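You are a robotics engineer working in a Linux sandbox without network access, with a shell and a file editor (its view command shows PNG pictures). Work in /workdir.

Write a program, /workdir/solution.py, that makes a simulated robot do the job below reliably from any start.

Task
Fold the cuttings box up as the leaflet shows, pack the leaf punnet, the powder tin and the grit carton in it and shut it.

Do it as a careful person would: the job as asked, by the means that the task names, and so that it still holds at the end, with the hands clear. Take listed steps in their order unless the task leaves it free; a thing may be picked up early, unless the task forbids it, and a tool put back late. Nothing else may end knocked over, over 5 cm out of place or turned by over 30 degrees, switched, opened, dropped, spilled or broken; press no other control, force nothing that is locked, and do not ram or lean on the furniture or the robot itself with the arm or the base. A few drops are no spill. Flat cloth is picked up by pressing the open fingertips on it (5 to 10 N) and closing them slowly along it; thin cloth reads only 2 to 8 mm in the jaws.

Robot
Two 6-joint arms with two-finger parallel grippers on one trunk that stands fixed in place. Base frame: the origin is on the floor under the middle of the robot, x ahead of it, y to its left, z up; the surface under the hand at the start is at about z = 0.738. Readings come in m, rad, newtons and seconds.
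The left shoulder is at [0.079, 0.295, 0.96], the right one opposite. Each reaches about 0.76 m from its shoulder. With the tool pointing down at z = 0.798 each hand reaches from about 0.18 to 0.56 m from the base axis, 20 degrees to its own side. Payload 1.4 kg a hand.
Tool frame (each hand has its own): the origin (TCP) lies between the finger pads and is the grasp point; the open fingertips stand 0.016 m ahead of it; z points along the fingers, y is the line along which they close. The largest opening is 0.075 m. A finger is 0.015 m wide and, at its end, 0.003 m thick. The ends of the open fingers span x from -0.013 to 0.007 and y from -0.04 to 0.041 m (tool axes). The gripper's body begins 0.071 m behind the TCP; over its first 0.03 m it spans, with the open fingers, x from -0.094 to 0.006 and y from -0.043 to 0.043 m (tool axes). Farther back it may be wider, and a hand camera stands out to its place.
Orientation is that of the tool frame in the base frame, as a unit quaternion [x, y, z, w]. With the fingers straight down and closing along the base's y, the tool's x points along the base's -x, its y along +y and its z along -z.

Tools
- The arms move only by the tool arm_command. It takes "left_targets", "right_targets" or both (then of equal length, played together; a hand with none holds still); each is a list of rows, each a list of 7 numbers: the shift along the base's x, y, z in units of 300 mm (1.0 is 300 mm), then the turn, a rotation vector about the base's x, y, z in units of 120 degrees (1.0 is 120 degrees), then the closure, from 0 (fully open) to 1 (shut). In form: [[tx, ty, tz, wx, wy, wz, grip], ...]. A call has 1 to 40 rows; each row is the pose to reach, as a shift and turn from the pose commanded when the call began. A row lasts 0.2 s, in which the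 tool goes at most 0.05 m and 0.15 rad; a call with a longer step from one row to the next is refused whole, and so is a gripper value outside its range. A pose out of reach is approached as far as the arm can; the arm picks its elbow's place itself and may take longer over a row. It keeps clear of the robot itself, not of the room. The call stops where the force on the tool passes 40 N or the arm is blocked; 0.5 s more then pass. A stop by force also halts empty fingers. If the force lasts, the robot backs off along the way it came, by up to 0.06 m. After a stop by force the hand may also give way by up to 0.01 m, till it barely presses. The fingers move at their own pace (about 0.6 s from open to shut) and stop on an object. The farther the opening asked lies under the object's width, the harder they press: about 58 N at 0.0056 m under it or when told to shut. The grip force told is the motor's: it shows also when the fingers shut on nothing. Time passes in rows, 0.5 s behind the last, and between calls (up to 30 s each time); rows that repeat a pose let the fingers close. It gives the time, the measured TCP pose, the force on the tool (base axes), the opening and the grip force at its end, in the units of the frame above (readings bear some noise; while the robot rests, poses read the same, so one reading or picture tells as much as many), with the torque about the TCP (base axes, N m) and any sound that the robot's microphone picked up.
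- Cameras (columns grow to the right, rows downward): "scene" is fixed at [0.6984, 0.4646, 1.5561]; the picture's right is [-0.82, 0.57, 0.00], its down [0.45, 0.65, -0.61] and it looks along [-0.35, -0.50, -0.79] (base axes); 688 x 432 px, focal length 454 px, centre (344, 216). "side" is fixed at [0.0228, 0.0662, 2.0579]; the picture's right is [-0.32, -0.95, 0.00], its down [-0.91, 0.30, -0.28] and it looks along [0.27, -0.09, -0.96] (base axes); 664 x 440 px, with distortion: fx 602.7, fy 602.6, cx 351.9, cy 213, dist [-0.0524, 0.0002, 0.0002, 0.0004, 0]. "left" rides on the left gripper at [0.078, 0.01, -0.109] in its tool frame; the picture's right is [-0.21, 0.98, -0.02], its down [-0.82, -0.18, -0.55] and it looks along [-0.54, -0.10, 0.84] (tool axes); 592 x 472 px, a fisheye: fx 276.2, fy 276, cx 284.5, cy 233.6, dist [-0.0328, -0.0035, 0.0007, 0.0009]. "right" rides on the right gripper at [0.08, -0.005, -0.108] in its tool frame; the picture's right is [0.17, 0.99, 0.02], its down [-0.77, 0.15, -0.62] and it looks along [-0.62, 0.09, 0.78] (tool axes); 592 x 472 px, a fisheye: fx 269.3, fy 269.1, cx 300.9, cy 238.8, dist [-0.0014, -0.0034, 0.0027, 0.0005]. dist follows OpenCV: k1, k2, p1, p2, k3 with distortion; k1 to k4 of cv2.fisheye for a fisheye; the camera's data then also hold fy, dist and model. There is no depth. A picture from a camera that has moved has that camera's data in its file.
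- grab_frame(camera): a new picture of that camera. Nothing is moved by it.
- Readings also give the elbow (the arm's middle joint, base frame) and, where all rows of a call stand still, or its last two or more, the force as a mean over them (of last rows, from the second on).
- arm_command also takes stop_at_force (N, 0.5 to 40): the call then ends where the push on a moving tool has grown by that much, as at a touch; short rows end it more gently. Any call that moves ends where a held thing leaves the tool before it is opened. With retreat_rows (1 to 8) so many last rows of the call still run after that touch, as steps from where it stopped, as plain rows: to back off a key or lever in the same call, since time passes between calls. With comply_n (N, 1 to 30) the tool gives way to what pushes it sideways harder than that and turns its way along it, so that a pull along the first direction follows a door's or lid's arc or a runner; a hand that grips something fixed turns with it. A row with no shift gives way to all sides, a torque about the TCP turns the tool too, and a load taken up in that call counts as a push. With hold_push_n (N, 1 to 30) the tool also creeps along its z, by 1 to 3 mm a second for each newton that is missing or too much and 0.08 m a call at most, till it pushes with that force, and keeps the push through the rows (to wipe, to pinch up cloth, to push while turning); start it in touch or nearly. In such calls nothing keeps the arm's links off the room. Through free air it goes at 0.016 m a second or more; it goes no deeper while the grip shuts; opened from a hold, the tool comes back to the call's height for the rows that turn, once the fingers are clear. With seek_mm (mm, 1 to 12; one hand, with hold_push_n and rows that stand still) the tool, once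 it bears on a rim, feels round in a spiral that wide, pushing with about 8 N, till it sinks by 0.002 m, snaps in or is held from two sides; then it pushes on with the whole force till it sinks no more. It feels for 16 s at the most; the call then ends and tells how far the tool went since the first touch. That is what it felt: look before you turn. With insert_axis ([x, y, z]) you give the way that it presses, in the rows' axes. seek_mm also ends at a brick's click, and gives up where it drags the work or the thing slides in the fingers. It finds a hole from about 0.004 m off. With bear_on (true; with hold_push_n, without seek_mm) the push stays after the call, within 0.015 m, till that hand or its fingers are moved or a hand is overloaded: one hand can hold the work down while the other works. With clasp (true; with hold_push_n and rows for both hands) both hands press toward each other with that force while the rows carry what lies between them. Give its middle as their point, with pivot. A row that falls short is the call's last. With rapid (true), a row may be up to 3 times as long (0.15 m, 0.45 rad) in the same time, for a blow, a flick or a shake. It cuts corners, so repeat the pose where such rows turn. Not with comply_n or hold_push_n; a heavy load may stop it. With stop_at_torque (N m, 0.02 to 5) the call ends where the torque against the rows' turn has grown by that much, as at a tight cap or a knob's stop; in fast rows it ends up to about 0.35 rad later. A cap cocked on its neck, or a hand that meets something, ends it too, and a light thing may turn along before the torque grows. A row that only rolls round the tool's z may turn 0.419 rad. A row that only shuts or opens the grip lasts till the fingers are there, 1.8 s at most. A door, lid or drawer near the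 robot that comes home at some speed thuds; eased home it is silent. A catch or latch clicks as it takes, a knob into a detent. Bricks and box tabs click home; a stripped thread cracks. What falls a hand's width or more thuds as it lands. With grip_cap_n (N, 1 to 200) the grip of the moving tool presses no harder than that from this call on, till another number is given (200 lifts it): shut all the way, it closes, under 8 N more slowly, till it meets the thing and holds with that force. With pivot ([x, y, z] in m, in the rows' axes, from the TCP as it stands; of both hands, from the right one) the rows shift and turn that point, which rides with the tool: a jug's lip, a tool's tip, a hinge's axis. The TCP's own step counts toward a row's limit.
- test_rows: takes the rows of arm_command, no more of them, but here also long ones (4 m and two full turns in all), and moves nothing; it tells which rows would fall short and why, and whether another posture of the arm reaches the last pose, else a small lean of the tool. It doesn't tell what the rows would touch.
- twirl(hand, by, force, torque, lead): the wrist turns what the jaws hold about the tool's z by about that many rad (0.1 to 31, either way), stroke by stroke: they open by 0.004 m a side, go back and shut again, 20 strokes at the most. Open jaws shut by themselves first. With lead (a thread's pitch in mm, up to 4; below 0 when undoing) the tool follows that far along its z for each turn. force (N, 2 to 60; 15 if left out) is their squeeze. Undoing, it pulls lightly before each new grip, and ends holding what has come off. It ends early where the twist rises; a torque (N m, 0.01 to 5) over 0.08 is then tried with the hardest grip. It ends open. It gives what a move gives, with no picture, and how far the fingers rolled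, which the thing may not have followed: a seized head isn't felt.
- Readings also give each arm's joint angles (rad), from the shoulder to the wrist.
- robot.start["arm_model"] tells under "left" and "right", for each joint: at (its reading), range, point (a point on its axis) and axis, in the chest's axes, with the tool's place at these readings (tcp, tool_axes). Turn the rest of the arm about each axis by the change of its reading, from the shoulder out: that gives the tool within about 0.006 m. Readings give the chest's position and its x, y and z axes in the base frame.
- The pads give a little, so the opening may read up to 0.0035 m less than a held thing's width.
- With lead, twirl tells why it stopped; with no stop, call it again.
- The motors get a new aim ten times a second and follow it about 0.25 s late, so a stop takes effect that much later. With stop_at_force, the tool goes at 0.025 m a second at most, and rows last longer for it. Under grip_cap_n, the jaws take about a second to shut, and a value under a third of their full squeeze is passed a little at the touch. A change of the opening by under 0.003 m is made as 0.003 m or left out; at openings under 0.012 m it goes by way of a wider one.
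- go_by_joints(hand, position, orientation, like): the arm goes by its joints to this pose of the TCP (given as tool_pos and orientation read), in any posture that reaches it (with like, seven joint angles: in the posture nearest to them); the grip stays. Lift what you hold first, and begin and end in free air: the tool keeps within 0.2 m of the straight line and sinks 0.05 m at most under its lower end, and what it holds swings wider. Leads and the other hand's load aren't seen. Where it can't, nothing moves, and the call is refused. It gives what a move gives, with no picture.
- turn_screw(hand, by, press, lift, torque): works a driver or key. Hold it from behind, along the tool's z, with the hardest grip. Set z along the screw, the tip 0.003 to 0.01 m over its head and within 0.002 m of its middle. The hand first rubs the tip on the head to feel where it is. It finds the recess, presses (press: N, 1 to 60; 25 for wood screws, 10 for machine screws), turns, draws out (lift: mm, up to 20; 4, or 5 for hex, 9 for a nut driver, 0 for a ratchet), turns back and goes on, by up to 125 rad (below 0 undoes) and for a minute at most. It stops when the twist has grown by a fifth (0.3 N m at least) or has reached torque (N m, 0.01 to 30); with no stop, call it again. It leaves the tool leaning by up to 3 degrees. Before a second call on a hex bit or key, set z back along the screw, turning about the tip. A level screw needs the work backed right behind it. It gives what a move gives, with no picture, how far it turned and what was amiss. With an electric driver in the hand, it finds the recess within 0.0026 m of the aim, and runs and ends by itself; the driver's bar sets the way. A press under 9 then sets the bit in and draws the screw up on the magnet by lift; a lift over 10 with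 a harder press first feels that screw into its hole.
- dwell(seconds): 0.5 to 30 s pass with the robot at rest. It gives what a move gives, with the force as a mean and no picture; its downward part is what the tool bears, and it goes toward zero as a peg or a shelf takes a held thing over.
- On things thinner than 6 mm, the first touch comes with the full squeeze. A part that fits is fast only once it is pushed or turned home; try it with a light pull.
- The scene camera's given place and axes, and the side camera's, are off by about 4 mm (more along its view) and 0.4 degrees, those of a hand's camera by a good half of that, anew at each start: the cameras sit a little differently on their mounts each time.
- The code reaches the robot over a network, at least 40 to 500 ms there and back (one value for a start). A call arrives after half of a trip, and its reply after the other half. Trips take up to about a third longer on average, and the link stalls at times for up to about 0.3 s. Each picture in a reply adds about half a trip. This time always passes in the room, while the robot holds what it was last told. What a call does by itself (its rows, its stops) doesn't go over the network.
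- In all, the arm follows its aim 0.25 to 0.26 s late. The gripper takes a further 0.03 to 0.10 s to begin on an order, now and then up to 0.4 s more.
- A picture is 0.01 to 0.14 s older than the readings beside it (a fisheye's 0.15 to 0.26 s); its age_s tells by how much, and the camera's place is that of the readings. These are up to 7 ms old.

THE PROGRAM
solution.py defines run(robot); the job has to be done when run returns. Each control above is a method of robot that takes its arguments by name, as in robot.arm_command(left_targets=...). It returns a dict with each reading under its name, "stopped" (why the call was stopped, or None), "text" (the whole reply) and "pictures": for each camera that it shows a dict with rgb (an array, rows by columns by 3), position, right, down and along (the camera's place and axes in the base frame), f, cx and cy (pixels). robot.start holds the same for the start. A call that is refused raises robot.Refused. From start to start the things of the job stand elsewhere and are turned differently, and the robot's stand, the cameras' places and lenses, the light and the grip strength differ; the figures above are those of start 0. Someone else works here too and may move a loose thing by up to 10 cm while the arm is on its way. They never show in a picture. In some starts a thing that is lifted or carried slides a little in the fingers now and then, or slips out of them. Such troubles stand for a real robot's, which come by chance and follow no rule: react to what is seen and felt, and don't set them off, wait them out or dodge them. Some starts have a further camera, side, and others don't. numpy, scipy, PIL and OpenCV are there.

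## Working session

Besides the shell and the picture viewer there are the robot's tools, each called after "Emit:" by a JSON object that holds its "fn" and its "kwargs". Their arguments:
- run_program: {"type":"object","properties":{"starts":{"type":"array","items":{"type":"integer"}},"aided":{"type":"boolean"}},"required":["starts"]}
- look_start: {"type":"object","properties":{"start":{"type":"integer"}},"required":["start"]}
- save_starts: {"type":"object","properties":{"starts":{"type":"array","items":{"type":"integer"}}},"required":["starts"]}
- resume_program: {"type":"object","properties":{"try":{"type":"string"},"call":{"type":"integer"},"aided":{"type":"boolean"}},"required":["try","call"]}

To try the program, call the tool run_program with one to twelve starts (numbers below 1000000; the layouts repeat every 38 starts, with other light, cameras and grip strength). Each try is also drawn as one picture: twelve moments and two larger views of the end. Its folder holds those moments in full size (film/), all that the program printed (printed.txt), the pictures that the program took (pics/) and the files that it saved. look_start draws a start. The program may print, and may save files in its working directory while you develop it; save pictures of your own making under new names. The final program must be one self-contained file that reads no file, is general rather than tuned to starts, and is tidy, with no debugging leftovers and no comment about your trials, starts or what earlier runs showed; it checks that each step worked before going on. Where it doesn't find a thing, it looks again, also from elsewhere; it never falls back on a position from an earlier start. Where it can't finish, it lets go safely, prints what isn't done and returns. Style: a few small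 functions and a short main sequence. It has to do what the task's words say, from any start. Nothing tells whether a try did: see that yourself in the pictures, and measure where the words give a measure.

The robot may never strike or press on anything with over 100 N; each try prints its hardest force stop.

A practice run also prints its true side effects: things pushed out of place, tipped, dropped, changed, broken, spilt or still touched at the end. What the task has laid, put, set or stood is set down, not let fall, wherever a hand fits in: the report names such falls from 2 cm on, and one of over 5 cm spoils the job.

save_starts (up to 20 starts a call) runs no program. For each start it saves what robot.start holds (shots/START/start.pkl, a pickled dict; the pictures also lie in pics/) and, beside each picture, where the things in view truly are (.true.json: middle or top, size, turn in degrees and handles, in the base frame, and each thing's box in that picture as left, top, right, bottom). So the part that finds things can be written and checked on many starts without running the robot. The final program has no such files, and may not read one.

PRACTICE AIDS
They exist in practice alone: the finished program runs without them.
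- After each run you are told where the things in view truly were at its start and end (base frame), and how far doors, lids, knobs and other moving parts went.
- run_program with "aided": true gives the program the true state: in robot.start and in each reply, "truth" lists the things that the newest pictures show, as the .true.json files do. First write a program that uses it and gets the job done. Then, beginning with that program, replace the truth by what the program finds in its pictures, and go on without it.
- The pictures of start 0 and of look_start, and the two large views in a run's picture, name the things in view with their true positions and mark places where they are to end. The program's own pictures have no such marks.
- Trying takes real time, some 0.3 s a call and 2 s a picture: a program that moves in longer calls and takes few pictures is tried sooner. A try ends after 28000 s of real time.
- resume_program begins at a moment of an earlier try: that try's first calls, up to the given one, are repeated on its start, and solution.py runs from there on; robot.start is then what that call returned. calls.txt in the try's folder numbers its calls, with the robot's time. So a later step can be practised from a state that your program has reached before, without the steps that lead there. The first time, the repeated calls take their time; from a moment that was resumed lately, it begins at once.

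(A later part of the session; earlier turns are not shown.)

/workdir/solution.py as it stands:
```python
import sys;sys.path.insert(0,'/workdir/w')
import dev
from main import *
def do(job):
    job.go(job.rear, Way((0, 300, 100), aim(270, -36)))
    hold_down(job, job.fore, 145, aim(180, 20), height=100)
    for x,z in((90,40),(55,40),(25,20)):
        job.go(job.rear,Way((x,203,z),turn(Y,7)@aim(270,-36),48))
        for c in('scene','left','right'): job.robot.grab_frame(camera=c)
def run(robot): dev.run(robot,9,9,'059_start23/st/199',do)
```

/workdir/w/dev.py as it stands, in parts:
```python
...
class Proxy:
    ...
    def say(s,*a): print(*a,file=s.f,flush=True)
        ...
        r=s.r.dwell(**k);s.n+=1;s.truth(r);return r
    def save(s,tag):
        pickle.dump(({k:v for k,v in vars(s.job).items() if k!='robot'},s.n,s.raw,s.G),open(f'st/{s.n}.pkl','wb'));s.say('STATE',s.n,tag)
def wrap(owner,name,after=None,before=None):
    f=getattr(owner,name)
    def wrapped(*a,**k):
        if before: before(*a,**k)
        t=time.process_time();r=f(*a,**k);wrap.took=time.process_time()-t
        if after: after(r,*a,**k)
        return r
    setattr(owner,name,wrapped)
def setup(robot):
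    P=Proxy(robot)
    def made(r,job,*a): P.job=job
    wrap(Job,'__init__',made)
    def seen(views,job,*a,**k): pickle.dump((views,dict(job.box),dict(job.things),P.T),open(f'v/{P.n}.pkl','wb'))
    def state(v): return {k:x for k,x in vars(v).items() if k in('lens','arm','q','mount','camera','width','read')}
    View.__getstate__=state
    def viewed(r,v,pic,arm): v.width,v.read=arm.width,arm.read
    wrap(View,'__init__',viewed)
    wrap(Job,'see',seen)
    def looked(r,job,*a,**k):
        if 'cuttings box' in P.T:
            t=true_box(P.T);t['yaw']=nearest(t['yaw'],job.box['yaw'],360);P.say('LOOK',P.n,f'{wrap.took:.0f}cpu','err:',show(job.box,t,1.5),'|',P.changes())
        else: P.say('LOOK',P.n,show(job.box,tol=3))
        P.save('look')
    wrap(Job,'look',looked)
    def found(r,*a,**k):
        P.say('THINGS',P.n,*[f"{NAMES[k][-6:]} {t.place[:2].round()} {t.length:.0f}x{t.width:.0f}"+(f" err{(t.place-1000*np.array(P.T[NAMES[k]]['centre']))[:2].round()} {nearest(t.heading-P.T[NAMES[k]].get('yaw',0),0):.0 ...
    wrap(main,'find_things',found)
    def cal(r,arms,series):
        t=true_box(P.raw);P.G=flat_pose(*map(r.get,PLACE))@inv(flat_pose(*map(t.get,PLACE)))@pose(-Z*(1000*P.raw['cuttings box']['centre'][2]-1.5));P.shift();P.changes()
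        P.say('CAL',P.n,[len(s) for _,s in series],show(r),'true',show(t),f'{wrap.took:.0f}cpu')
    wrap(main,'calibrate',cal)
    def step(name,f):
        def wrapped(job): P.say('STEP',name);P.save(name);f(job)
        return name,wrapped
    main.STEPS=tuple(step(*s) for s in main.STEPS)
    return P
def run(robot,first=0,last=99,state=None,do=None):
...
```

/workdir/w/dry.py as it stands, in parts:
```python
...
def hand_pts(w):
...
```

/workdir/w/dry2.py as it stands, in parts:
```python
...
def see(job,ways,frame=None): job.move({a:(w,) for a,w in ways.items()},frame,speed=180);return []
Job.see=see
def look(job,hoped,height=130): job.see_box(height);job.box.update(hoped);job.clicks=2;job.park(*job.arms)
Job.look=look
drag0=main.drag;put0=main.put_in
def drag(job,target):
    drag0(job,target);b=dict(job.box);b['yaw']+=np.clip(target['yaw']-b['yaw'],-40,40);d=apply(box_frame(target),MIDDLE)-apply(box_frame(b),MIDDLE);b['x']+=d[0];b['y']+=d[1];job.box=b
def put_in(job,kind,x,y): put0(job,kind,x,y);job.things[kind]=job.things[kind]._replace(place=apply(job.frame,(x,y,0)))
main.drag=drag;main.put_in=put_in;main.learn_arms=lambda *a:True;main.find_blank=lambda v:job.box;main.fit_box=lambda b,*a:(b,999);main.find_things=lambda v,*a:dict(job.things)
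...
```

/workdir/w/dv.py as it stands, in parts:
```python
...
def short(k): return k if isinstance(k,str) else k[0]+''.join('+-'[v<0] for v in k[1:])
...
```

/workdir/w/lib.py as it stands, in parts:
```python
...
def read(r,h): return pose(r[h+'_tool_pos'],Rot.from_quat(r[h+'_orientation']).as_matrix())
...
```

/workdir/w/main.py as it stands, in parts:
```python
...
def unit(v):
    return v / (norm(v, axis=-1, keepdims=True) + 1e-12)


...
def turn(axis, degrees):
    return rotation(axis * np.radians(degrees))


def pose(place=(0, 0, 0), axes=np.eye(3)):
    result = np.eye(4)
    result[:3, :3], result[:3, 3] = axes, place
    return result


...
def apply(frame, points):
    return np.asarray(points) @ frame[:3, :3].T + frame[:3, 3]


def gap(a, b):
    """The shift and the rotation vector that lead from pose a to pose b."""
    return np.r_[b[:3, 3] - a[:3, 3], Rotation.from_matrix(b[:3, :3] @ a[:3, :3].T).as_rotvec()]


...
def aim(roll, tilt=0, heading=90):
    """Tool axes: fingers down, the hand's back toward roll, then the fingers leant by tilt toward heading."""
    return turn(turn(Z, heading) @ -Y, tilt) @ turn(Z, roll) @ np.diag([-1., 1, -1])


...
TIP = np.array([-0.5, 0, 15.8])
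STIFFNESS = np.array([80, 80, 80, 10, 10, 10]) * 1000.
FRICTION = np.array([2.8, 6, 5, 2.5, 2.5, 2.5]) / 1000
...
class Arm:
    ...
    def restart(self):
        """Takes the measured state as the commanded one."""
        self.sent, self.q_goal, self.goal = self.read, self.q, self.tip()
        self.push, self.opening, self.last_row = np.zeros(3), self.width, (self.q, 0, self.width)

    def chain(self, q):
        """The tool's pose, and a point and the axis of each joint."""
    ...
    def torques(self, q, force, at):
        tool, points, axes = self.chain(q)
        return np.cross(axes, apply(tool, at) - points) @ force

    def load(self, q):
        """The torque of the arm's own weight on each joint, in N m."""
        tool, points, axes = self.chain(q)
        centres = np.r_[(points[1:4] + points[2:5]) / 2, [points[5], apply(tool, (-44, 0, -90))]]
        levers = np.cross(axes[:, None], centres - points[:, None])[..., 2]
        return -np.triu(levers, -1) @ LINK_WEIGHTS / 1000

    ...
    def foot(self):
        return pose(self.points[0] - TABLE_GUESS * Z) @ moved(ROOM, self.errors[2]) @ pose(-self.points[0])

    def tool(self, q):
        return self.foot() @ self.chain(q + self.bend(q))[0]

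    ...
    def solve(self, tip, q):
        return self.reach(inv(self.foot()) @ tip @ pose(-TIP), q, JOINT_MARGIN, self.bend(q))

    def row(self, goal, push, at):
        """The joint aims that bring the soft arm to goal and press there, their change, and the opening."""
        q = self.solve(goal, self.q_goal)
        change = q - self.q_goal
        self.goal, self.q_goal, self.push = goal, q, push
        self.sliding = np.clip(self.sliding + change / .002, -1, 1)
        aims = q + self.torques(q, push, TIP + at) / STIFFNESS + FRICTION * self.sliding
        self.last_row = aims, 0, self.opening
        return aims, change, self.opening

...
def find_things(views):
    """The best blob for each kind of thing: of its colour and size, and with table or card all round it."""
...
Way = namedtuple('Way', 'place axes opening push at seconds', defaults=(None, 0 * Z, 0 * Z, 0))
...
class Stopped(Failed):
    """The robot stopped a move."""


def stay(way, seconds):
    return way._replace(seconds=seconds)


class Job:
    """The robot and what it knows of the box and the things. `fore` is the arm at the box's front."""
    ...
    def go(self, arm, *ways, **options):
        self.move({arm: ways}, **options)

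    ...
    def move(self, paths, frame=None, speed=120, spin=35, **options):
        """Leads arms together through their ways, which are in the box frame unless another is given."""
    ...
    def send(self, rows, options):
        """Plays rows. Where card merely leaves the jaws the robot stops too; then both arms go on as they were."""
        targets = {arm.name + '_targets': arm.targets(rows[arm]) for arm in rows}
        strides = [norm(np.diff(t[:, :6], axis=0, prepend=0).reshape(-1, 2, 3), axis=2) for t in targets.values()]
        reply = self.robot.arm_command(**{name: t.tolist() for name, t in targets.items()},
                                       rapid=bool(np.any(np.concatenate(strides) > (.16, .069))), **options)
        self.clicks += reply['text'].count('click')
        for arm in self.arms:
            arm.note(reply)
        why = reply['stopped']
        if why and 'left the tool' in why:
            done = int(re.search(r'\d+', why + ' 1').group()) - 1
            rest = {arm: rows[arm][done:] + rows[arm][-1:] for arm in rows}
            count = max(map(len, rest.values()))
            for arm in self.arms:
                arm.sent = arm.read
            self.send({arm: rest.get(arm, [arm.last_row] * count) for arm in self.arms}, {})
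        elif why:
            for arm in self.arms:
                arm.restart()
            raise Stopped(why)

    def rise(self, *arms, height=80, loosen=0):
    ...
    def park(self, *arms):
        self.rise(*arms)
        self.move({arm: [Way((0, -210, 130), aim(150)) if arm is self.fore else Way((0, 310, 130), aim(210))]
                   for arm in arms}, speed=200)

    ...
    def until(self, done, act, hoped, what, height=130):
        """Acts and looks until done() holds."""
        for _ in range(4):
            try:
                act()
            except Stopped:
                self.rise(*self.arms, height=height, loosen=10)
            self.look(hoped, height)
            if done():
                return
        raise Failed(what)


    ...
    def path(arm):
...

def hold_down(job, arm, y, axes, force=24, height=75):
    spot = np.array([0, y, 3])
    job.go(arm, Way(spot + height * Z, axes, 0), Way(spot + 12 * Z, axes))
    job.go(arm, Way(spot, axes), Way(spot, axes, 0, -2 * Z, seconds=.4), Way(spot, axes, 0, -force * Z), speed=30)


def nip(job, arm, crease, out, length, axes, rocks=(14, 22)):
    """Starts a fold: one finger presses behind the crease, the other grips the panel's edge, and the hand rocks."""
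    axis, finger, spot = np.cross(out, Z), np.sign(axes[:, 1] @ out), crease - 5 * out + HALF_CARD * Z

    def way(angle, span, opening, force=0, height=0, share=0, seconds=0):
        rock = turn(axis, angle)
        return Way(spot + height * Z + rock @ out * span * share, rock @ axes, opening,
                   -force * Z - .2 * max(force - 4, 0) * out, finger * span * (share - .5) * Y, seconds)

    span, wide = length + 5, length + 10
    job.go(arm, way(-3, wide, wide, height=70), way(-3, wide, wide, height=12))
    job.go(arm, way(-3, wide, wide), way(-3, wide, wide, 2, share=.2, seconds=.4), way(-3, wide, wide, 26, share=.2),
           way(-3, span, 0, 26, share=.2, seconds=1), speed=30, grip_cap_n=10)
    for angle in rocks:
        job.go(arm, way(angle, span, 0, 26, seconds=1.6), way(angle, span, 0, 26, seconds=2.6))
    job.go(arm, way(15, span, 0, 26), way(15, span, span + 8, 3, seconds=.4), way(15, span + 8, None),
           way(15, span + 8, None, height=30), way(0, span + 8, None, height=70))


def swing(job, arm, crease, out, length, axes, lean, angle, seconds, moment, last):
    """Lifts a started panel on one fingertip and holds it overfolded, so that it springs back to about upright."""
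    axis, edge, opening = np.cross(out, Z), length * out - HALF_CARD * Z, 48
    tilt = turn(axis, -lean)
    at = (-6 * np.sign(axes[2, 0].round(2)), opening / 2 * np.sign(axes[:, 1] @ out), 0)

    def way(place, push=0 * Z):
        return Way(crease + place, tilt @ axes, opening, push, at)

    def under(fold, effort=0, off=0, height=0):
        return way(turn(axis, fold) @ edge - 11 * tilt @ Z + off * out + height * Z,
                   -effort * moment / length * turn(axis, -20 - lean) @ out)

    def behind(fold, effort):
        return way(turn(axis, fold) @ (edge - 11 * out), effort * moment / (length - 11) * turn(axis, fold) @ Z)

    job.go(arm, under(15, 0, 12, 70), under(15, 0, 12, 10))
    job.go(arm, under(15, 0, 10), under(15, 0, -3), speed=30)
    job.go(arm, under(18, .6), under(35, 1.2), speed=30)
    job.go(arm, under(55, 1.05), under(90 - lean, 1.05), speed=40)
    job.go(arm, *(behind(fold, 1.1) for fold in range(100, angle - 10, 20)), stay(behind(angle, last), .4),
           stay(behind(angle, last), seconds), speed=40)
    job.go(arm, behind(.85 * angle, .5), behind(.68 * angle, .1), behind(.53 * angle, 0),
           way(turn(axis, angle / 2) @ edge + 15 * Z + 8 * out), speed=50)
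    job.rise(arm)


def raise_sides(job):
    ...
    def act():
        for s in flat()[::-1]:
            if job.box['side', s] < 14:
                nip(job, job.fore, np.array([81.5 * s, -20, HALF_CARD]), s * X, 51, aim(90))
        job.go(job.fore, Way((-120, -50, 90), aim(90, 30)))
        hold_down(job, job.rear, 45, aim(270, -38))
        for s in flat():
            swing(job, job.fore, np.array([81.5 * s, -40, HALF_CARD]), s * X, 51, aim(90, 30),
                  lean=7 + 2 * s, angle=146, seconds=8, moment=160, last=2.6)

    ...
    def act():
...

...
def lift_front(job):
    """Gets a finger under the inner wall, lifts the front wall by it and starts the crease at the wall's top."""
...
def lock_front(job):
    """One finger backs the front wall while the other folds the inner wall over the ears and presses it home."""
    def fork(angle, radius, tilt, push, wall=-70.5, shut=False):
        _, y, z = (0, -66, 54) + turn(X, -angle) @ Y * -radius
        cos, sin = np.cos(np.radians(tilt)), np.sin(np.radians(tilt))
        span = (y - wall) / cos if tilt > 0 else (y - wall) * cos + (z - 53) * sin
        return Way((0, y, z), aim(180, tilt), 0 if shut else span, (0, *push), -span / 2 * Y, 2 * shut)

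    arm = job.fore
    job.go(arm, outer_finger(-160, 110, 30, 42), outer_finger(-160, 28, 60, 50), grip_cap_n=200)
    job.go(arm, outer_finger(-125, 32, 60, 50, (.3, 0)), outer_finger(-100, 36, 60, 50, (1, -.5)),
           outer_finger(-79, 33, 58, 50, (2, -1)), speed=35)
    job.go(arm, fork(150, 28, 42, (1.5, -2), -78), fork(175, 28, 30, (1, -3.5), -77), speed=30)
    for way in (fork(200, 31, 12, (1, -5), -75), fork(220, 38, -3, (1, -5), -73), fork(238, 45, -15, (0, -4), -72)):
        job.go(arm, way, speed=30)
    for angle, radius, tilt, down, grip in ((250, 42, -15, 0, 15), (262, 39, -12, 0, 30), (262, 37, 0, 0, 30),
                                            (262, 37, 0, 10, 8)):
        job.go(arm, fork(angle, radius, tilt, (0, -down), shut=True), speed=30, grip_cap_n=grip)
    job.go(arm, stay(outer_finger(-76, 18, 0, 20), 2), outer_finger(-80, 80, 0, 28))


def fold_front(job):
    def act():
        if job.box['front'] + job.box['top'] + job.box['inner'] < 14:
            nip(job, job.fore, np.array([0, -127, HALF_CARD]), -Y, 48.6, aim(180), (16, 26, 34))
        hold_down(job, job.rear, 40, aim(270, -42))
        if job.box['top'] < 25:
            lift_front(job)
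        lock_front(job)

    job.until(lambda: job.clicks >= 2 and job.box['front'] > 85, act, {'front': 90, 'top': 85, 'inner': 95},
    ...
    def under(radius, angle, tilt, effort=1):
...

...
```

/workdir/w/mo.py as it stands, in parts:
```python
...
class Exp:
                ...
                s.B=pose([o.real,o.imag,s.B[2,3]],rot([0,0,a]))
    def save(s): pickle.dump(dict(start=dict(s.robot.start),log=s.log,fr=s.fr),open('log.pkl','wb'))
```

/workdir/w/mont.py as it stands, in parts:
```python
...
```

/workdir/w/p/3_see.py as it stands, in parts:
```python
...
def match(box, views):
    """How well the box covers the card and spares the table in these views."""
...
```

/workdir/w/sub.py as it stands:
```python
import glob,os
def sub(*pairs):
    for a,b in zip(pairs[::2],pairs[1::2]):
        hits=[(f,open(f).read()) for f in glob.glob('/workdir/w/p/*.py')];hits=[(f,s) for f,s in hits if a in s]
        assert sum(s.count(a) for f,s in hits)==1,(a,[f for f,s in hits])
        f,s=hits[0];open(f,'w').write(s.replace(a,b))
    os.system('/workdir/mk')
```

View /tmp/a.png

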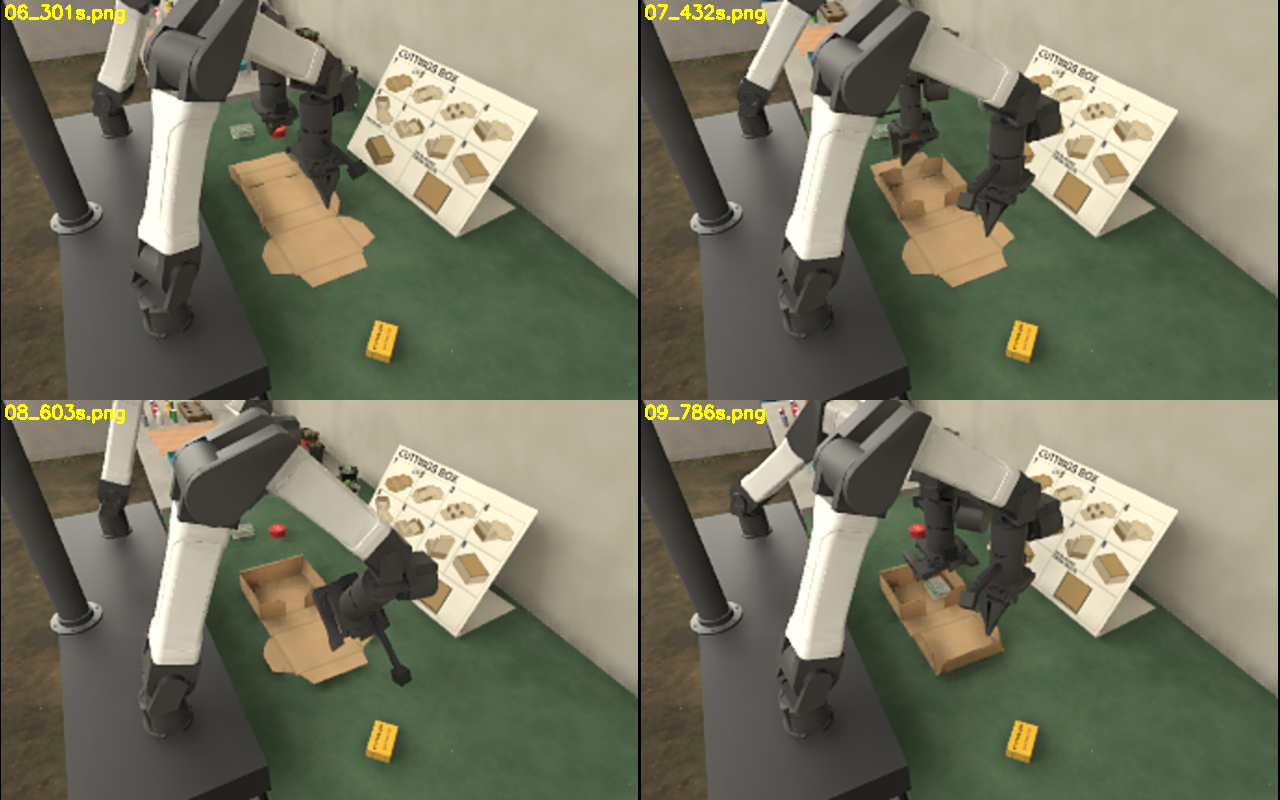

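```bash
cd /workdir/w; cat > clr.py <<'E'
from dv import *
from dry import hand_pts
from scipy.spatial import cKDTree
def getjob(run):
    d,n,T,G=pickle.load(open(f'/workdir/runs/{run}.pkl','rb'));job=Job.__new__(Job);vars(job).update(d);return job
def cloud(a,q,w):
    T=a.tool(q)@pose(TIP);_,p,ax=a.chain(q);p=apply(a.foot(),p);u=ax[4]*np.sign(ax[4]@(p[4]-p[5]));c=apply(T,(-43.5,0,-182))
    e=unit(np.cross(u,ax[3]));an=np.linspace(0,6.28,16)[:,None];M=np.concatenate([c+u*l+r*(np.cos(an)*e+np.sin(an)*np.cross(u,e)) for l,r in((40,32),(55,32),(70,32),(85,32),(100,32),(100,16))])
    return T,np.r_[apply(T,1000*hand_pts(round(w))),M],np.r_[np.linspace(p[2],p[3],20),np.linspace(p[3],c,5)]
def at(job,a,p,R,w):
    F=job.frame;g=F@pose(p,R)@np.diag([1,np.sign(np.linalg.det(F)),1,1]);q=a.solve(g,a.solve(g,a.q));T,P,L=cloud(a,q,w);return T,P,L,q,np.degrees(norm(gap(T,g)[3:]))
def pair(job,f,k):
    A=at(job,job.fore,*f);B=at(job,job.rear,*k);d,i=cKDTree(A[1]).query(B[1]);j=d.argmin()
    return f'{d[j]:.0f} F{apply(inv(A[0]),A[1][i[j]]).astype(int)} K{apply(inv(B[0]),B[1][j]).astype(int)} lean {A[4]:.0f},{B[4]:.0f}'
E
python - <<'E'
from clr import *
job=getjob('059_start23/st/199')
for name,f in(('now',((0,145,3),aim(180,20),0)),('y126',((0,126,3),aim(180,22),0)),('y126 r200',((0,126,3),aim(200,22),0)),('y126 r165',((0,126,3),aim(165,22),0))):
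    print(name)
    for s in(1,-1):
        for x,z in((90,7),(58,40),(25,15)): print('  ',s*x,pair(job,f,((s*x,203,z),turn(Y,7*s)@aim(270,-36),48)))
E
```

```text
now
   90 56 F[  96  -20 -111] K[-94  -3 -87] lean 0,0
   58 44 F[  5 -43 -87] K[-44 -38 -45] lean 0,0
   25 36 F[ -9 -42 -87] K[-57 -42 -60] lean 0,0
   -90 33 F[ -94  -43 -109] K[-93  11 -86] lean 0,0
   -58 16 F[-104  -80 -153] K[-93 -27 -94] lean 0,0
   -25 33 F[ -86  -42 -109] K[-93 -43 -86] lean 0,0
y126
   90 77 F[  5 -43 -86] K[-65 -45 -70] lean 0,0
   58 64 F[  5 -43 -86] K[-44 -38 -45] lean 0,0
   25 58 F[   5  -43 -109] K[-94 -35 -87] lean 0,0
   -90 54 F[ -94  -43 -102] K[-93  11 -86] lean 0,0
   -58 39 F[ -99  -86 -160] K[-94 -27 -87] lean 0,0
   -25 55 F[ -86  -43 -101] K[-93 -43 -86] lean 0,0
y126 r200
   90 47 F[  96  -20 -112] K[-94 -19 -87] lean 0,0
   58 57 F[  96  -19 -127] K[-94  11 -87] lean 0,0
   25 47 F[  96  -20 -112] K[-94  43 -87] lean 0,0
   -90 63 F[ -78  -94 -152] K[-93   3 -87] lean 0,0
   -58 50 F[ -68  -99 -159] K[-94 -27 -87] lean 0,0
   -25 58 F[   6  -43 -109] K[-93  27 -86] lean 0,0
y126 r165
   90 73 F[  6 -42 -87] K[-65 -45 -70] lean 0,0
   58 64 F[ -1 -43 -87] K[-44 -38 -45] lean 0,0
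   25 54 F[-32 -43 -87] K[-61 -43 -65] lean 0,0
   -90 32 F[ -93  -43 -102] K[-94  27 -87] lean 0,0
   -58 31 F[-124  -60 -153] K[-94 -27 -87] lean 0,0
   -25 32 F[ -93  -43 -102] K[-93 -43 -86] lean 0,0
```

```bash
cd /workdir/w; python - <<'E'
from sub import sub
sub("aims = q + self.torques(q, push, TIP + at) / STIFFNESS + FRICTION * self.sliding",
"aims = q + self.torques(q, push, TIP + at) * (GIVE + self.errors[1]) + FRICTION * self.sliding",
"STIFFNESS = np.array([80, 80, 80, 10, 10, 10]) * 1000.","GIVE = 1 / np.array([80, 80, 80, 10, 10, 10])",
"apply(tool, at) - points) @ force","apply(tool, at) - points) @ force / 1000",
"""        elif why:
            for arm in self.arms:
                arm.restart()
            raise Stopped(why)
""","""        elif lost := [arm for arm in self.arms if why or f'{arm.name} hand out of reach' in reply['text']]:
            for arm in lost:
                arm.restart()
            raise Stopped(why or 'a pose was out of reach')
""",
'''"""The robot stopped a move."""''','''"""A move was cut short."""''',
"""def hold_down(job, arm, y, axes, force=24, height=75):
    spot = np.array([0, y, 3])
    job.go(arm, Way(spot + height * Z, axes, 0),""","""def hold_down(job, arm, y, axes, force=22, z=3):
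    spot = np.array([0, y, z])
    job.go(arm, Way((0, y, 90), axes, 0),""",
"hold_down(job, job.fore, 145, aim(180, 20), height=100)","hold_down(job, job.fore, 130, aim(185, 21))",
"""way(-3, wide, wide, 2, share=.2, seconds=.4), way(-3, wide, wide, 26, share=.2),
           way(-3, span, 0, 26, share=.2, seconds=1), speed=30, grip_cap_n=10)
    for angle in rocks:
        job.go(arm, way(angle, span, 0, 26, seconds=1.6), way(angle, span, 0, 26, seconds=2.6))
    job.go(arm, way(15, span, 0, 26),""","""way(-3, wide, wide, 2, share=.2, seconds=.4), way(-3, wide, wide, 24, share=.2),
           way(-3, span, 0, 24, share=.2, seconds=1), speed=30, grip_cap_n=12)
    for angle in rocks:
        if arm.width < length - 8:
            raise Stopped('the edge slipped')
        job.go(arm, way(angle, span, 0, 24, seconds=1.6), way(angle, span, 0, 24, seconds=2.6))
    job.go(arm, way(15, span, 0, 24),""",
"""    def under(fold, effort=0, off=0, height=0):
        return way(turn(axis, fold) @ edge - 11 * tilt @ Z + off * out + height * Z,
                   -effort * moment / length * turn(axis, -20 - lean) @ out)
""","""    def under(fold, effort=0, bite=0, off=0, height=0):
        return way(turn(axis, fold) @ edge - 11 * tilt @ Z + off * out + height * Z,
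                   turn(axis, fold) @ (effort * moment / length * Z - bite * out))
""",
"""    job.go(arm, under(15, 0, 12, 70), under(15, 0, 12, 10))
    job.go(arm, under(15, 0, 10), under(15, 0, -3), speed=30)
    job.go(arm, under(18, .6), under(35, 1.2), speed=30)
    job.go(arm, under(55, 1.05), under(90 - lean, 1.05), speed=40)
""","""    job.go(arm, under(15, off=12, height=70), under(15, off=12, height=10))
    job.go(arm, under(16, off=10), under(16, off=-1), stay(under(17, .2, 4.5), .6), under(35, .7, 4.5),
           under(55, .9, 2), under(90 - lean, 1), speed=30)
""",
"angle=146, seconds=8, moment=160, last=2.6","angle=150, seconds=10, moment=160, last=4.6",
"""    for angle, radius, tilt, down, grip in ((250, 42, -15, 0, 15), (262, 39, -12, 0, 30), (262, 37, 0, 0, 30),
                                            (262, 37, 0, 10, 8)):
        job.go(arm, fork(angle, radius, tilt, (0, -down), shut=True), speed=30, grip_cap_n=grip)
""","""    for angle, radius, tilt, down, grip in ((250, 42, -15, 0, 15), (262, 39, -12, 0, 30), (262, 37, 0, 0, 30),
                                            (262, 37, 0, 10, 8), (262, 37, 0, 22, 18)):
        if job.clicks < 2:
            job.go(arm, fork(angle, radius, tilt, (0, -down), shut=True), speed=30, grip_cap_n=grip)
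""",
"""        if job.box['top'] < 25:
            lift_front(job)
        lock_front(job)
""","""        if job.box['front'] < 35:
            lift_front(job)
        lock_front(job)
        if job.clicks:
            hold_down(job, job.fore, -66, aim(180), 14, z=55)
""",
"""    job.park(*job.arms)
    for arm, way in ((job.fore, Way((0, 65, 100), aim(90), 75)), (job.rear, Way((0, -60, 100), aim(270), 75))):
        thing = find_things(job.see({arm: way})).get(kind)
        job.park(arm)
        if thing:
""","""    job.park(*job.arms)
    for y in (-30, 40):
        if thing := find_things(job.see({job.fore: Way((0, y, 110), aim(90), 75)})).get(kind):
""",
"""        for _ in range(4):
            try:
                act()""","""        for _ in range(6):
            try:
                act()""")
s=open('dev.py').read()
s=s.replace("    def save(s,tag):\n        pickle.dump(({k:v for k,v in vars(s.job).items() if k!='robot'}","    def save(s):\n        pickle.dump(({k:[] if k=='series' else v for k,v in vars(s.job).items() if k!='robot'}").replace(";s.say('STATE',s.n,tag)","").replace("P.save('look')","P.save()").replace("P.say('STEP',name);P.save(name)","P.say('STEP',P.n,name);P.save()").replace("    wrap(Job,'see',seen)","    wrap(Job,'see',seen);wrap(Job,'move',lambda *a,**k:P.save())")
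open('dev.py','w').write(s)
E
cat > ../sol <<'E'
#!/bin/bash
printf "import sys;sys.path.insert(0,'/workdir/w')\nimport dev\ndef run(robot): dev.run(robot,$1)\n" > /workdir/solution.py
E
chmod +x ../sol; ../sol ""; python dry2.py 0 6 8
```

```text
== 8 foot 620 x 385.0 time 442
   look:39 arms=13.8
   start_back_wall:1048 arms=8.9
```

Emit:
{"fn": "run_program", "kwargs": {"starts": [8,0], "aided": true}}

```text
start 8: the program ran to its end; ended at 753 s after 287 calls; force stops 0; side effects: none; picture: runs/060_start8/film.png
truly, at the start (base frame, m): cuttings box middle [0.362, 0.004, 0.738], turned 9.0 degrees; leaf punnet middle [0.302, 0.389, 0.747], turned -18.0 degrees; cuttings box inside top [0.362, 0.005, 0.739], turned 9.0 degrees; powder tin middle [0.399, -0.397, 0.747], turned -16.0 degrees; grit carton middle [0.509, 0.319, 0.746], turned 33.0 degrees; cuttings box left front ear middle [0.271, -0.107, 0.738], turned to -0.0 degrees (shut 90.0, open 0.0); cuttings box left side middle [0.256, -0.013, 0.738], turned to -0.0 degrees (shut 90.0, open 0.0); cuttings box front wall middle [0.377, -0.09, 0.738], turned to -0.0 degrees (shut 90.0, open 0.0); cuttings box lid middle [0.333, 0.186, 0.738], turned to 0.0 degrees (shut 90.0, open 0.0); cuttings box wall top middle [0.381, -0.118, 0.738], turned to -0.0 degrees (shut 90.0, open 0.0); cuttings box left lid wing middle [0.238, 0.174, 0.738], turned to 0.0 degrees (shut 90.0, open 0.0); cuttings box back wall middle [0.347, 0.097, 0.738], turned to -0.0 degrees (shut 90.0, open 0.0); cuttings box left back ear middle [0.241, 0.08, 0.738], turned to 0.0 degrees (shut 90.0, open 0.0); cuttings box inner wall middle [0.386, -0.146, 0.738], turned to -0.0 degrees (shut 90.0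, open 0.0); cuttings box lid flap middle [0.32, 0.27, 0.738], turned to 0.0 degrees (shut 90.0, open 0.0); cuttings box right lid wing middle [0.427, 0.204, 0.738], turned to 0.0 degrees (shut 90.0, open 0.0)
truly, at the end (base frame, m): cuttings box middle [0.402, -0.056, 0.738], turned 1.0 degrees; leaf punnet middle [0.302, 0.389, 0.747], turned -18.0 degrees; cuttings box inside top [0.402, -0.055, 0.739], turned 1.0 degrees; powder tin middle [0.399, -0.397, 0.747], turned -16.0 degrees; grit carton middle [0.509, 0.319, 0.746], turned 33.0 degrees; cuttings box lid flap middle [0.399, 0.213, 0.738], turned to 0.0 degrees (shut 90.0, open 0.0); cuttings box wall top middle [0.403, -0.158, 0.778], turned to 83.3 degrees (shut 90.0, open 0.0); cuttings box inner wall middle [0.403, -0.132, 0.774], turned to 65.0 degrees (shut 90.0, open 0.0); cuttings box front wall middle [0.403, -0.143, 0.757], turned to 46.8 degrees (shut 90.0, open 0.0); cuttings box lid middle [0.4, 0.128, 0.738], turned to -0.0 degrees (shut 90.0, open 0.0); cuttings box right front ear middle [0.507, -0.142, 0.761], turned to -43.9 degrees (shut 90.0, open 0.0); cuttings box left front ear middle [0.299, -0.145, 0.761], turned to -42.1 degrees (shut 90.0, open 0.0); cuttings box left lid wing middle [0.304, 0.13, 0.738], turned to 0.1 degrees (shut 90.0, open 0.0); cuttings box right lid wing middle [0.496, 0.132, 0.738], turned to 0.1 degrees (shut 90.0, open 0.0); cuttings box right side middle [0.486, -0.056, 0.763], turned to 84.0 degrees (shut 90.0, open 0.0); cuttings box left side middle [0.318, -0.057, 0.763], turned to 83.8 degrees (shut 90.0, open 0.0)
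truly, parts that move: cuttings box left front ear turns from 90 (shut) to 0 (open) degrees: -0 at the start, -72.3 to -0 on the way, -42.1 at the end; cuttings box left side turns from 90 (shut) to 0 (open) degrees: -0 at the start, -0 to 158.9 on the way, 83.8 at the end; cuttings box front wall turns from 90 (shut) to 0 (open) degrees: -0 at the start, -1.1 to 93.2 on the way, 46.8 at the end; cuttings box lid turns from 90 (shut) to 0 (open) degrees: 0 at the start, -0.7 to 0.2 on the way, -0 at the end; cuttings box wall top turns from 90 (shut) to 0 (open) degrees: -0 at the start, -1.5 to 143.1 on the way, 83.3 at the end; cuttings box left lid wing turns from 90 (shut) to 0 (open) degrees: 0 at the start, 0 to 0.1 on the way, 0.1 at the end; cuttings box back wall turns from 90 (shut) to 0 (open) degrees: -0 at the start, -0 to 0.6 on the way, 0 at the end; cuttings box left back ear turns from 90 (shut) to 0 (open) degrees: 0 at the start, -72.3 to 0 on the way, -40.4 at the end
Stopped: the front wall is not locked. Not done: front wall up and locked, wings and flap up, packing, back wall up and lid shut.

start 0: the program ran to its end; ended at 346 s after 166 calls; force stops 0; side effects: none; picture: runs/060_start0/film.png
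truly, at the start (base frame, m): cuttings box middle [0.387, 0.072, 0.739], turned -174.0 degrees; leaf punnet middle [0.358, -0.304, 0.748], turned 26.0 degrees; cuttings box inside top [0.387, 0.07, 0.741], turned -174.0 degrees; powder tin middle [0.362, 0.353, 0.748], turned -54.0 degrees; grit carton middle [0.577, 0.16, 0.748], turned -134.0 degrees; cuttings box right lid wing middle [0.311, -0.124, 0.739], turned to 0.0 degrees (shut 90.0, open 0.0); cuttings box right back ear middle [0.29, -0.033, 0.739], turned to 0.0 degrees (shut 90.0, open 0.0); cuttings box lid middle [0.406, -0.111, 0.739], turned to -0.0 degrees (shut 90.0, open 0.0); cuttings box back wall middle [0.397, -0.022, 0.739], turned to -0.0 degrees (shut 90.0, open 0.0); cuttings box inner wall middle [0.371, 0.223, 0.739], turned to -0.0 degrees (shut 90.0, open 0.0); cuttings box lid flap middle [0.415, -0.196, 0.739], turned to 0.0 degrees (shut 90.0, open 0.0); cuttings box wall top middle [0.374, 0.195, 0.739], turned to -0.0 degrees (shut 90.0, open 0.0); cuttings box right side middle [0.28, 0.061, 0.739], turned to -0.0 degrees (shut 90.0, open 0.0); cuttings box front wall middle [0.377, 0.166, 0.739], turned to -0.0 degrees (shut 90.0, open 0.0); cuttings box right front ear middle [0.27, 0.155, 0.739], turned to -0.0 degrees (shut 90.0, open 0.0); cuttings box left lid wing middle [0.502, -0.104, 0.739], turned to 0.0 degrees (shut 90.0, open 0.0)
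truly, at the end (base frame, m): cuttings box middle [0.37, 0.04, 0.739], turned -177.0 degrees; leaf punnet middle [0.388, -0.366, 0.748], turned 14.0 degrees; cuttings box inside top [0.37, 0.039, 0.741], turned -177.0 degrees; powder tin middle [0.362, 0.353, 0.748], turned -54.0 degrees; grit carton middle [0.463, 0.366, 0.748], turned -110.0 degrees; cuttings box lid flap middle [0.382, -0.228, 0.739], turned to 0.0 degrees (shut 90.0, open 0.0); cuttings box inner wall middle [0.363, 0.192, 0.739], turned to 0.0 degrees (shut 90.0, open 0.0); cuttings box wall top middle [0.364, 0.164, 0.739], turned to 0.0 degrees (shut 90.0, open 0.0); cuttings box front wall middle [0.366, 0.135, 0.739], turned to 0.0 degrees (shut 90.0, open 0.0); cuttings box lid middle [0.378, -0.144, 0.739], turned to 0.0 degrees (shut 90.0, open 0.0); cuttings box right front ear middle [0.259, 0.131, 0.745], turned to 0.0 degrees (shut 90.0, open 0.0); cuttings box left front ear middle [0.472, 0.14, 0.739], turned to 0.4 degrees (shut 90.0, open 0.0); cuttings box left lid wing middle [0.474, -0.142, 0.739], turned to 0.0 degrees (shut 90.0, open 0.0); cuttings box right lid wing middle [0.282, -0.151, 0.739], turned to 0.0 degrees (shut 90.0, open 0.0); cuttings box back wall middle [0.374, -0.054, 0.739], turned to -0.0 degrees (shut 90.0, open 0.0); cuttings box right side middle [0.263, 0.036, 0.745], turned to 14.2 degrees (shut 90.0, open 0.0)
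truly, parts that move: cuttings box right lid wing turns from 90 (shut) to 0 (open) degrees: 0 at the start, 0 to 0 on the way, 0 at the end; cuttings box right back ear turns from 90 (shut) to 0 (open) degrees: 0 at the start, 0 to 0 on the way, 0 at the end; cuttings box lid turns from 90 (shut) to 0 (open) degrees: -0 at the start, -0 to -0 on the way, 0 at the end; cuttings box back wall turns from 90 (shut) to 0 (open) degrees: -0 at the start, -0 to -0 on the way, -0 at the end; cuttings box inner wall turns from 90 (shut) to 0 (open) degrees: -0 at the start, -0 to -0 on the way, 0 at the end; cuttings box lid flap turns from 90 (shut) to 0 (open) degrees: 0 at the start, 0 to 0 on the way, 0 at the end; cuttings box wall top turns from 90 (shut) to 0 (open) degrees: -0 at the start, -0 to -0 on the way, 0 at the end; cuttings box right side turns from 90 (shut) to 0 (open) degrees: -0 at the start, -0 to 33.8 on the way, 14.2 at the end
Stopped: the sides are not up. Not done: sides up, ears in, front wall up and locked, wings and flap up, packing, back wall up and lid shut.
```

```bash
cd /workdir; ./lg 060_start8 70 140 | grep -v -E ' (look|act|hold_down):' | cut -c1-150; ./lg 060_start0 0 200 | grep -v -E ' (look|act|hold_down|survey|lay_out_blank|until|set_down|set_aside):[^|]*$|pick:63[5-7]' | cut -c1-170; python w/mont.py /tmp/a.png 2 1 runs/060_start0/film/{08,09}*.png
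```

```text
LOOK 72 0cpu err: 
STEP 72 sides up
73 nip:816 F[107 -20 13] w61.2
74 nip:817 F[104 -20 2] off[2 -1 -3] w54.9 | x=385
75 nip:822 F[104 -20 10] off[0 -1 -4] w54.0 | side+=18
76 nip:822 F[102 -20 13] off[-2 -1 -4] w53.3 | side+=27
77 nip:823 F[109 -20 73] w64.5 | side+=10
78 nip:816 F[-107 -20 13] off[2 0 -2] w60.5
79 nip:817 F[-104 -20 2] off[-3 5 -7] w34.2 | x=384
80 until:609 K[0 310 130] w9.9 F[-104 -20 130] off[-17 7 -2] w44.1
LOOK 86 0cpu err: 
87 nip:816 F[107 -20 13] w60.5
88 nip:817 F[104 -20 2] off[2 -1 -3] w52.6 | x=383
89 nip:822 F[104 -20 10] off[-1 -1 -4] w51.8 | side+=29
90 nip:822 F[102 -20 13] off[-2 -1 -5] w47.6 | x=385 side+=33
91 nip:823 F[108 -20 73] w63.6 | x=386 side+=14
92 nip:816 F[-107 -20 13] off[2 -1 -2] w59.6
93 nip:817 F[-104 -20 2] off[-3 4 -7] w35.6 | x=385
94 until:609 K[0 310 130] w9.9 F[-104 -20 130] off[-13 4 -1] w45.5 | x=384
LOOK 100 0cpu err: side+=16(14)
101 nip:816 F[-107 -20 13] off[3 1 -4] w60.6
102 nip:817 F[-104 -20 2] off[5 6 -8] w58.0
103 nip:822 F[-104 -20 10] off[10 5 -8] w57.3 | side-=19
104 nip:822 F[-102 -20 13] off[10 5 -10] w51.8 | x=383 side-=25
105 nip:823 F[-108 -20 73] off[1 0 -3] w63.8 | x=382 side-=9
109 swing:843 F[-119 -35 17] off[2 0 0] w47.7
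110 swing:844 F[-63 -35 46] off[-1 0 2] w48.2 | x=382 side-=79
111 swing:846 F[-24 -35 28] off[17 -2 -10] w48.4 | y=-47 side-=160 ear--=-77 ear-+=-77
112 swing:846 F[-24 -35 28] off[17 -2 -10] w48.4 | x=381
113 swing:848 F[-81 -35 70] off[1 -1 -2] w47.7 | side-=95 ear--=-44 ear-+=-44
114 swing:850 F[-81 -35 80] w47.7
115 swing:843 F[118 -35 19] off[2 -1 -2] w47.7
116 swing:844 F[66 -35 47] off[1 -3 0] w48.2 | x=382 side+=80
117 swing:846 F[24 -35 30] off[-3 -6 -7] w48.2 | x=383 side+=159 ear+-=-72 ear++=-72
118 swing:846 F[24 -35 30] off[-3 -6 -7] w48.2
119 swing:848 F[81 -35 72] off[2 -2 -1] w47.7 | y=-48 side+=94 ear+-=-41 ear++=-41
120 swing:850 F[81 -35 80] w47.7
LOOK 126 0cpu err: ear+-=-1(-41) ear++=11(-41) ear--=11(-44) ear-+=8(-44)
STEP 126 ears in
129 fold_ear:878 F[-79 -112 30] off[-3 0 3] w53.6 | side-=90 ear--=-42
130 fold_ear:879 F[-75 -112 30] w12.3
131 fold_ear:880 F[-54 -29 30] off[1 1 -2] w0.0
132 fold_ear:880 F[-54 -29 30] off[1 1 -2] w0.0
133 fold_ear:881 F[-36 -69 70] w16.0
134 fold_ear:878 F[87 -112 30] off[1 1 -2] w54.0
135 fold_ear:879 F[71 -111 30] w21.6
136 fold_ear:880 F[54 -29 30] off[2 -1 -1] w0.0
137 fold_ear:880 F[54 -29 30] off[2 -1 -1] w0.0
138 fold_ear:881 F[36 -69 70] w16.0
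STEP 0 laying out the blank
1 survey:686 F[49 -170 238] w75.0 K[59 130 195] w75.0 | x=387 y=72 yaw=-174
CAL 13 [8] x=377 y=79 yaw=187 true x=387 y=72 yaw=-174 1cpu
THINGS 13 punnet [ 352. -295.] 72x49 err[-1.  2.] -1deg; carton [567. 168.] 70x49 err[ 0. -1.] -2deg; er tin [350. 358.] 42x42 err[ 1. -1.] -82deg;
17 pick:638 K[69 369 70] off[0 0 -4] w74.5
THINGS 18 punnet [ 351. -295.] 72x49 err[-2.  2.] -0deg;
19 pick:643 K[70 368 7] off[3 -1 -2] w71.5
20 pick:645 K[70 368 7] off[4 -1 -3] w50.0 |   punnet=[ 351 -294   10]
21 set_aside:669 K[48 436 42] w50.0 |   punnet=[ 385 -359   48]
22 set_down:654 K[48 436 26] off[2 0 -3] w50.0 |   punnet=[ 382 -358   30]
23 set_down:655 K[48 436 4] w50.0 |   punnet=[ 383 -359   10]
29 pick:638 F[-198 -66 70] off[0 2 -5] w74.5
THINGS 30 carton [587. 164.] 71x46 err[21. -5.] -2deg;
34 pick:638 F[-218 -61 70] off[-2 3 -3] w74.5
THINGS 35 carton [587. 163.] 70x46 err[20. -5.] -2deg;
36 pick:643 F[-217 -60 7] off[-1 2 -1] w67.5
37 pick:645 F[-217 -60 7] off[-1 2 -1] w43.7 |   carton=[568 167  10]
38 set_aside:669 F[-110 -284 44] off[4 -3 -2] w43.7 |   carton=[449 373  48]
39 set_down:654 F[-110 -284 28] off[5 -1 -4] w43.7 |   carton=[449 373  30]
40 set_down:655 F[-110 -284 6] off[3 -2 -2] w43.7 |   carton=[450 373  10]
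46 drag:767 F[-6 -75 17] off[1 -1 -2] w0.0 K[6 135 17] off[4 0 -1] w0.0
47 drag:768 F[-18 -39 18] w0.0 K[18 168 18] w0.0 | x=383 y=53 yaw=-177
51 drag:767 F[-3 -75 17] w0.0 K[3 135 17] off[2 -1 0] w0.0
52 drag:768 F[-7 -67 18] w0.0 K[9 142 18] off[-3 -1 2] w0.0 | y=47 yaw=-178
CAL 95 [8, 18] x=381 y=47 yaw=181 true x=392 y=40 yaw=-179 4cpu
LOOK 101 0cpu err: 
STEP 101 sides up
102 nip:816 F[107 -20 13] off[2 0 -3] w61.2
103 nip:817 F[104 -20 2] off[3 0 -3] w53.7 | x=379 y=48
104 nip:822 F[104 -20 10] off[0 -1 -4] w50.5 | x=380 side+=17
105 nip:822 F[102 -20 13] off[0 -1 -5] w48.3 | side+=24
106 nip:823 F[108 -20 73] w64.3 | side+=8
107 nip:816 F[-107 -20 13] off[3 -1 -3] w60.2
108 nip:817 F[-104 -20 2] off[-5 0 -6] w29.5 | x=379
109 until:609 F[-104 -20 130] off[-11 8 -5] w39.3 K[0 310 130] w10.0 | x=377
LOOK 115 0cpu err: 
116 nip:816 F[107 -20 13] off[2 -1 -2] w60.5
117 nip:817 F[104 -20 2] off[2 0 -3] w53.0 | x=375
118 nip:822 F[104 -20 10] off[-1 -1 -4] w52.2 | side+=26
119 nip:822 F[102 -20 13] off[-1 -1 -5] w49.8 | x=376 side+=34
120 nip:823 F[108 -20 73] w63.8 | side+=14
121 nip:816 F[-107 -20 13] off[1 2 -1] w59.7
122 nip:817 F[-104 -20 2] off[-4 2 -6] w30.5 | x=374
LOOK 129 0cpu err: 
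130 nip:816 F[-107 -20 13] off[1 2 -2] w60.7
131 nip:817 F[-104 -20 2] off[-2 1 -6] w31.0 | x=372
LOOK 138 0cpu err: 
139 nip:816 F[-107 -20 13] off[3 1 1] w60.7
140 nip:817 F[-104 -20 2] off[-3 1 -6] w34.0 | x=370
LOOK 147 0cpu err: 
148 nip:816 F[-107 -20 13] off[1 -1 -4] w60.7
149 nip:817 F[-104 -20 2] off[-3 1 -6] w17.7 | x=368
150 until:609 F[-104 -20 130] off[-14 11 -2] w27.8 K[0 310 130] off[-1 2 -1] w10.0 | x=367 y=47
LOOK 156 0cpu err: 
157 nip:816 F[-107 -20 13] w61.5
158 nip:817 F[-104 -20 2] off[-3 1 -6] w41.8 | x=366 y=48
159 until:609 F[-104 -20 130] off[0 -1 -2] w51.7 K[0 310 130] w10.0 | x=359 y=47 yaw=-177
LOOK 165 0cpu err: 
END Stopped: the sides are not up. Not done: sides up, ears in, front wall up and locked, wings and flap up, packing, back wall up and lid shut.
166 run:1121 F[0 -210 150] w10.0 K[0 310 150] off[-2 0 2] w10.0
```

View /tmp/a.png

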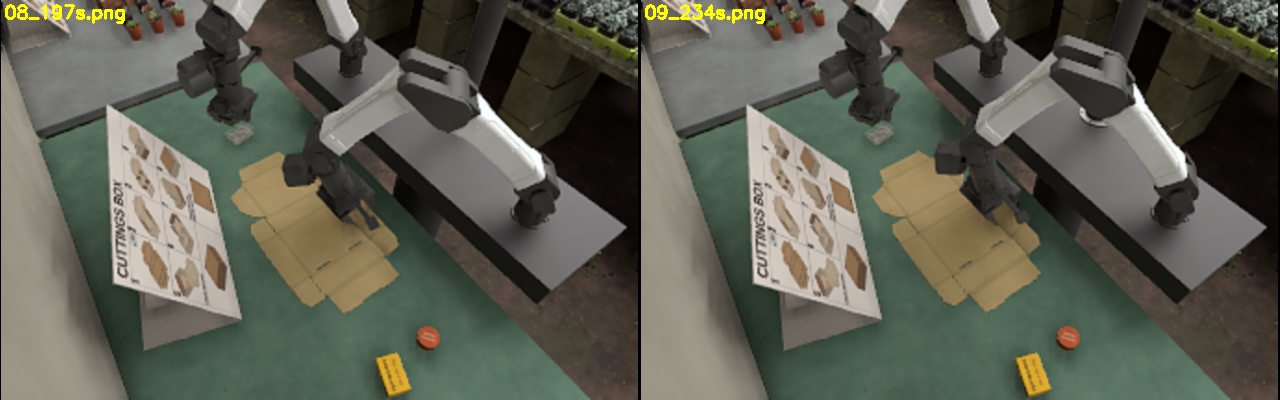

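```bash
cd /workdir/w; cat > fr2.py <<'E'
from clr import *
import re,sys
for run in sys.argv[1:]:
    D={'l':[],'r':[]}
    for l in open(f'../runs/{run}/log.txt'):
        m=re.match(r'(\d+) \d+s (\w+):(\d+)',l)
        if not m: continue
        try: job=getjob(f'{run}/st/{m[1]}')
        except Exception: continue
        for h in re.findall(r'[FK]([lr]) at',l):
            a=job.arms[h=='r']
            if norm(a.push)==0 and (a.goal[2,3]>60 or m[2] in('nip','hold_down','drag') and a.goal[2,3]>12) and m[2]!='until': D[h].append((a.last_row[0]-a.q,a.sliding,a.load(a.q),a.q_goal-a.q))
    for h,d in D.items():
        e,s,L,r=np.array(d).transpose(1,0,2);print(run,h,len(e),'now rms',1000*np.sqrt((r**2).mean(0)))
        for nm,f in(('s',lambda j:[s[:,j]]),('s,1',lambda j:[s[:,j],1+0*s[:,j]]),('s,L,sL',lambda j:[s[:,j],L[:,j],s[:,j]*abs(L[:,j])])):
            o=[]
            for j in range(6):
                A=np.array(f(j)).T;x=np.linalg.lstsq(A,1000*e[:,j],rcond=1e-6)[0];o.append(f'{x.round(1)}{np.sqrt(np.mean((A@x-1000*e[:,j])**2)):.1f}')
            print('  ',nm,*o)
E
python fr2.py 060_start8 060_start0
```

```text
060_start8 l 86 now rms [ 4.43  9.01 12.17  9.52 16.68  7.13]
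   s [1.2]4.2 [3.8]8.8 [6.4]12.1 [1.5]9.5 [-2.7]15.9 [2.7]7.1
   s,1 [1.4 0.4]4.2 [ 4.1 -2.4]8.4 [ 3.7 -6.1]10.8 [1.3 0.3]9.5 [-0.6 -5.9]14.9 [ 2.5 -1.1]7.0
   s,L,sL [1.2 0.  0. ]4.2 [ 0.  -0.3  0.5]8.4 [ 6.8 -1.4 -0.8]10.8 [ 3.3 -8.8 -9.8]8.9 [-6.3 -5.2 45.1]15.0 [      3.4 -248011.4 -231185.5]7.0
060_start8 r 105 now rms [ 2.16 11.8  13.89 13.7   9.05  6.64]
   s [2.1]2.1 [9.7]11.3 [5.7]13.9 [1.3]13.6 [-1.7]8.1 [1.1]6.5
   s,1 [2.1 0.2]2.1 [ 8.3 -4.5]10.4 [5.3 2.5]13.7 [1.2 3.1]13.3 [-1.1  3.9]7.1 [ 1.  -0.5]6.5
   s,L,sL [2.1 0.  0. ]2.1 [-3.2 -0.6  1.4]10.2 [-34.2   0.6   8.9]13.4 [ 2.1 12.7 -4.9]13.3 [-1.8 16.  13.8]8.1 [     0.7 104049.1  17508.9]6.3
060_start0 l 76 now rms [ 3.08 11.76 25.37 21.2   2.92  4.58]
   s [1.3]2.7 [4.4]11.7 [-3.5]24.0 [4.1]21.1 [0.4]2.2 [0.6]4.3
   s,1 [ 1.5 -0.8]2.6 [ 4.4 -0.4]11.7 [-3.7  1.1]23.9 [6.2 5.8]20.4 [0.3 0.2]2.2 [0.2 2.5]3.4
   s,L,sL [1.3 0.  0. ]2.7 [-3.4 -0.2  0.9]11.5 [30.8  0.1 -7.6]23.8 [ 1.6 13.9 14.6]20.8 [ 0.5  3.2 -0.8]2.2 [     1.4  25614.8 -15739. ]3.7
060_start0 r 64 now rms [2.64 4.6  6.91 5.47 2.7  4.28]
   s [1.2]2.1 [4.]4.2 [1.]5.7 [0.6]5.1 [0.6]2.0 [-0.8]2.9
   s,1 [1.2 0.3]2.1 [ 4.1 -0.6]4.1 [1.  0.2]5.7 [ 1.  -1.8]4.8 [0.5 0.4]1.9 [-0.8  0.2]2.9
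   s,L,sL [1.2 0.  0. ]2.1 [-2.7 -0.1  0.9]4.1 [0.6 0.  0.1]5.7 [ 2.  -9.5 -8.7]4.7 [ 0.8 13.3  4. ]1.8 [    -0.5   9254.6 -14753.4]2.8
```

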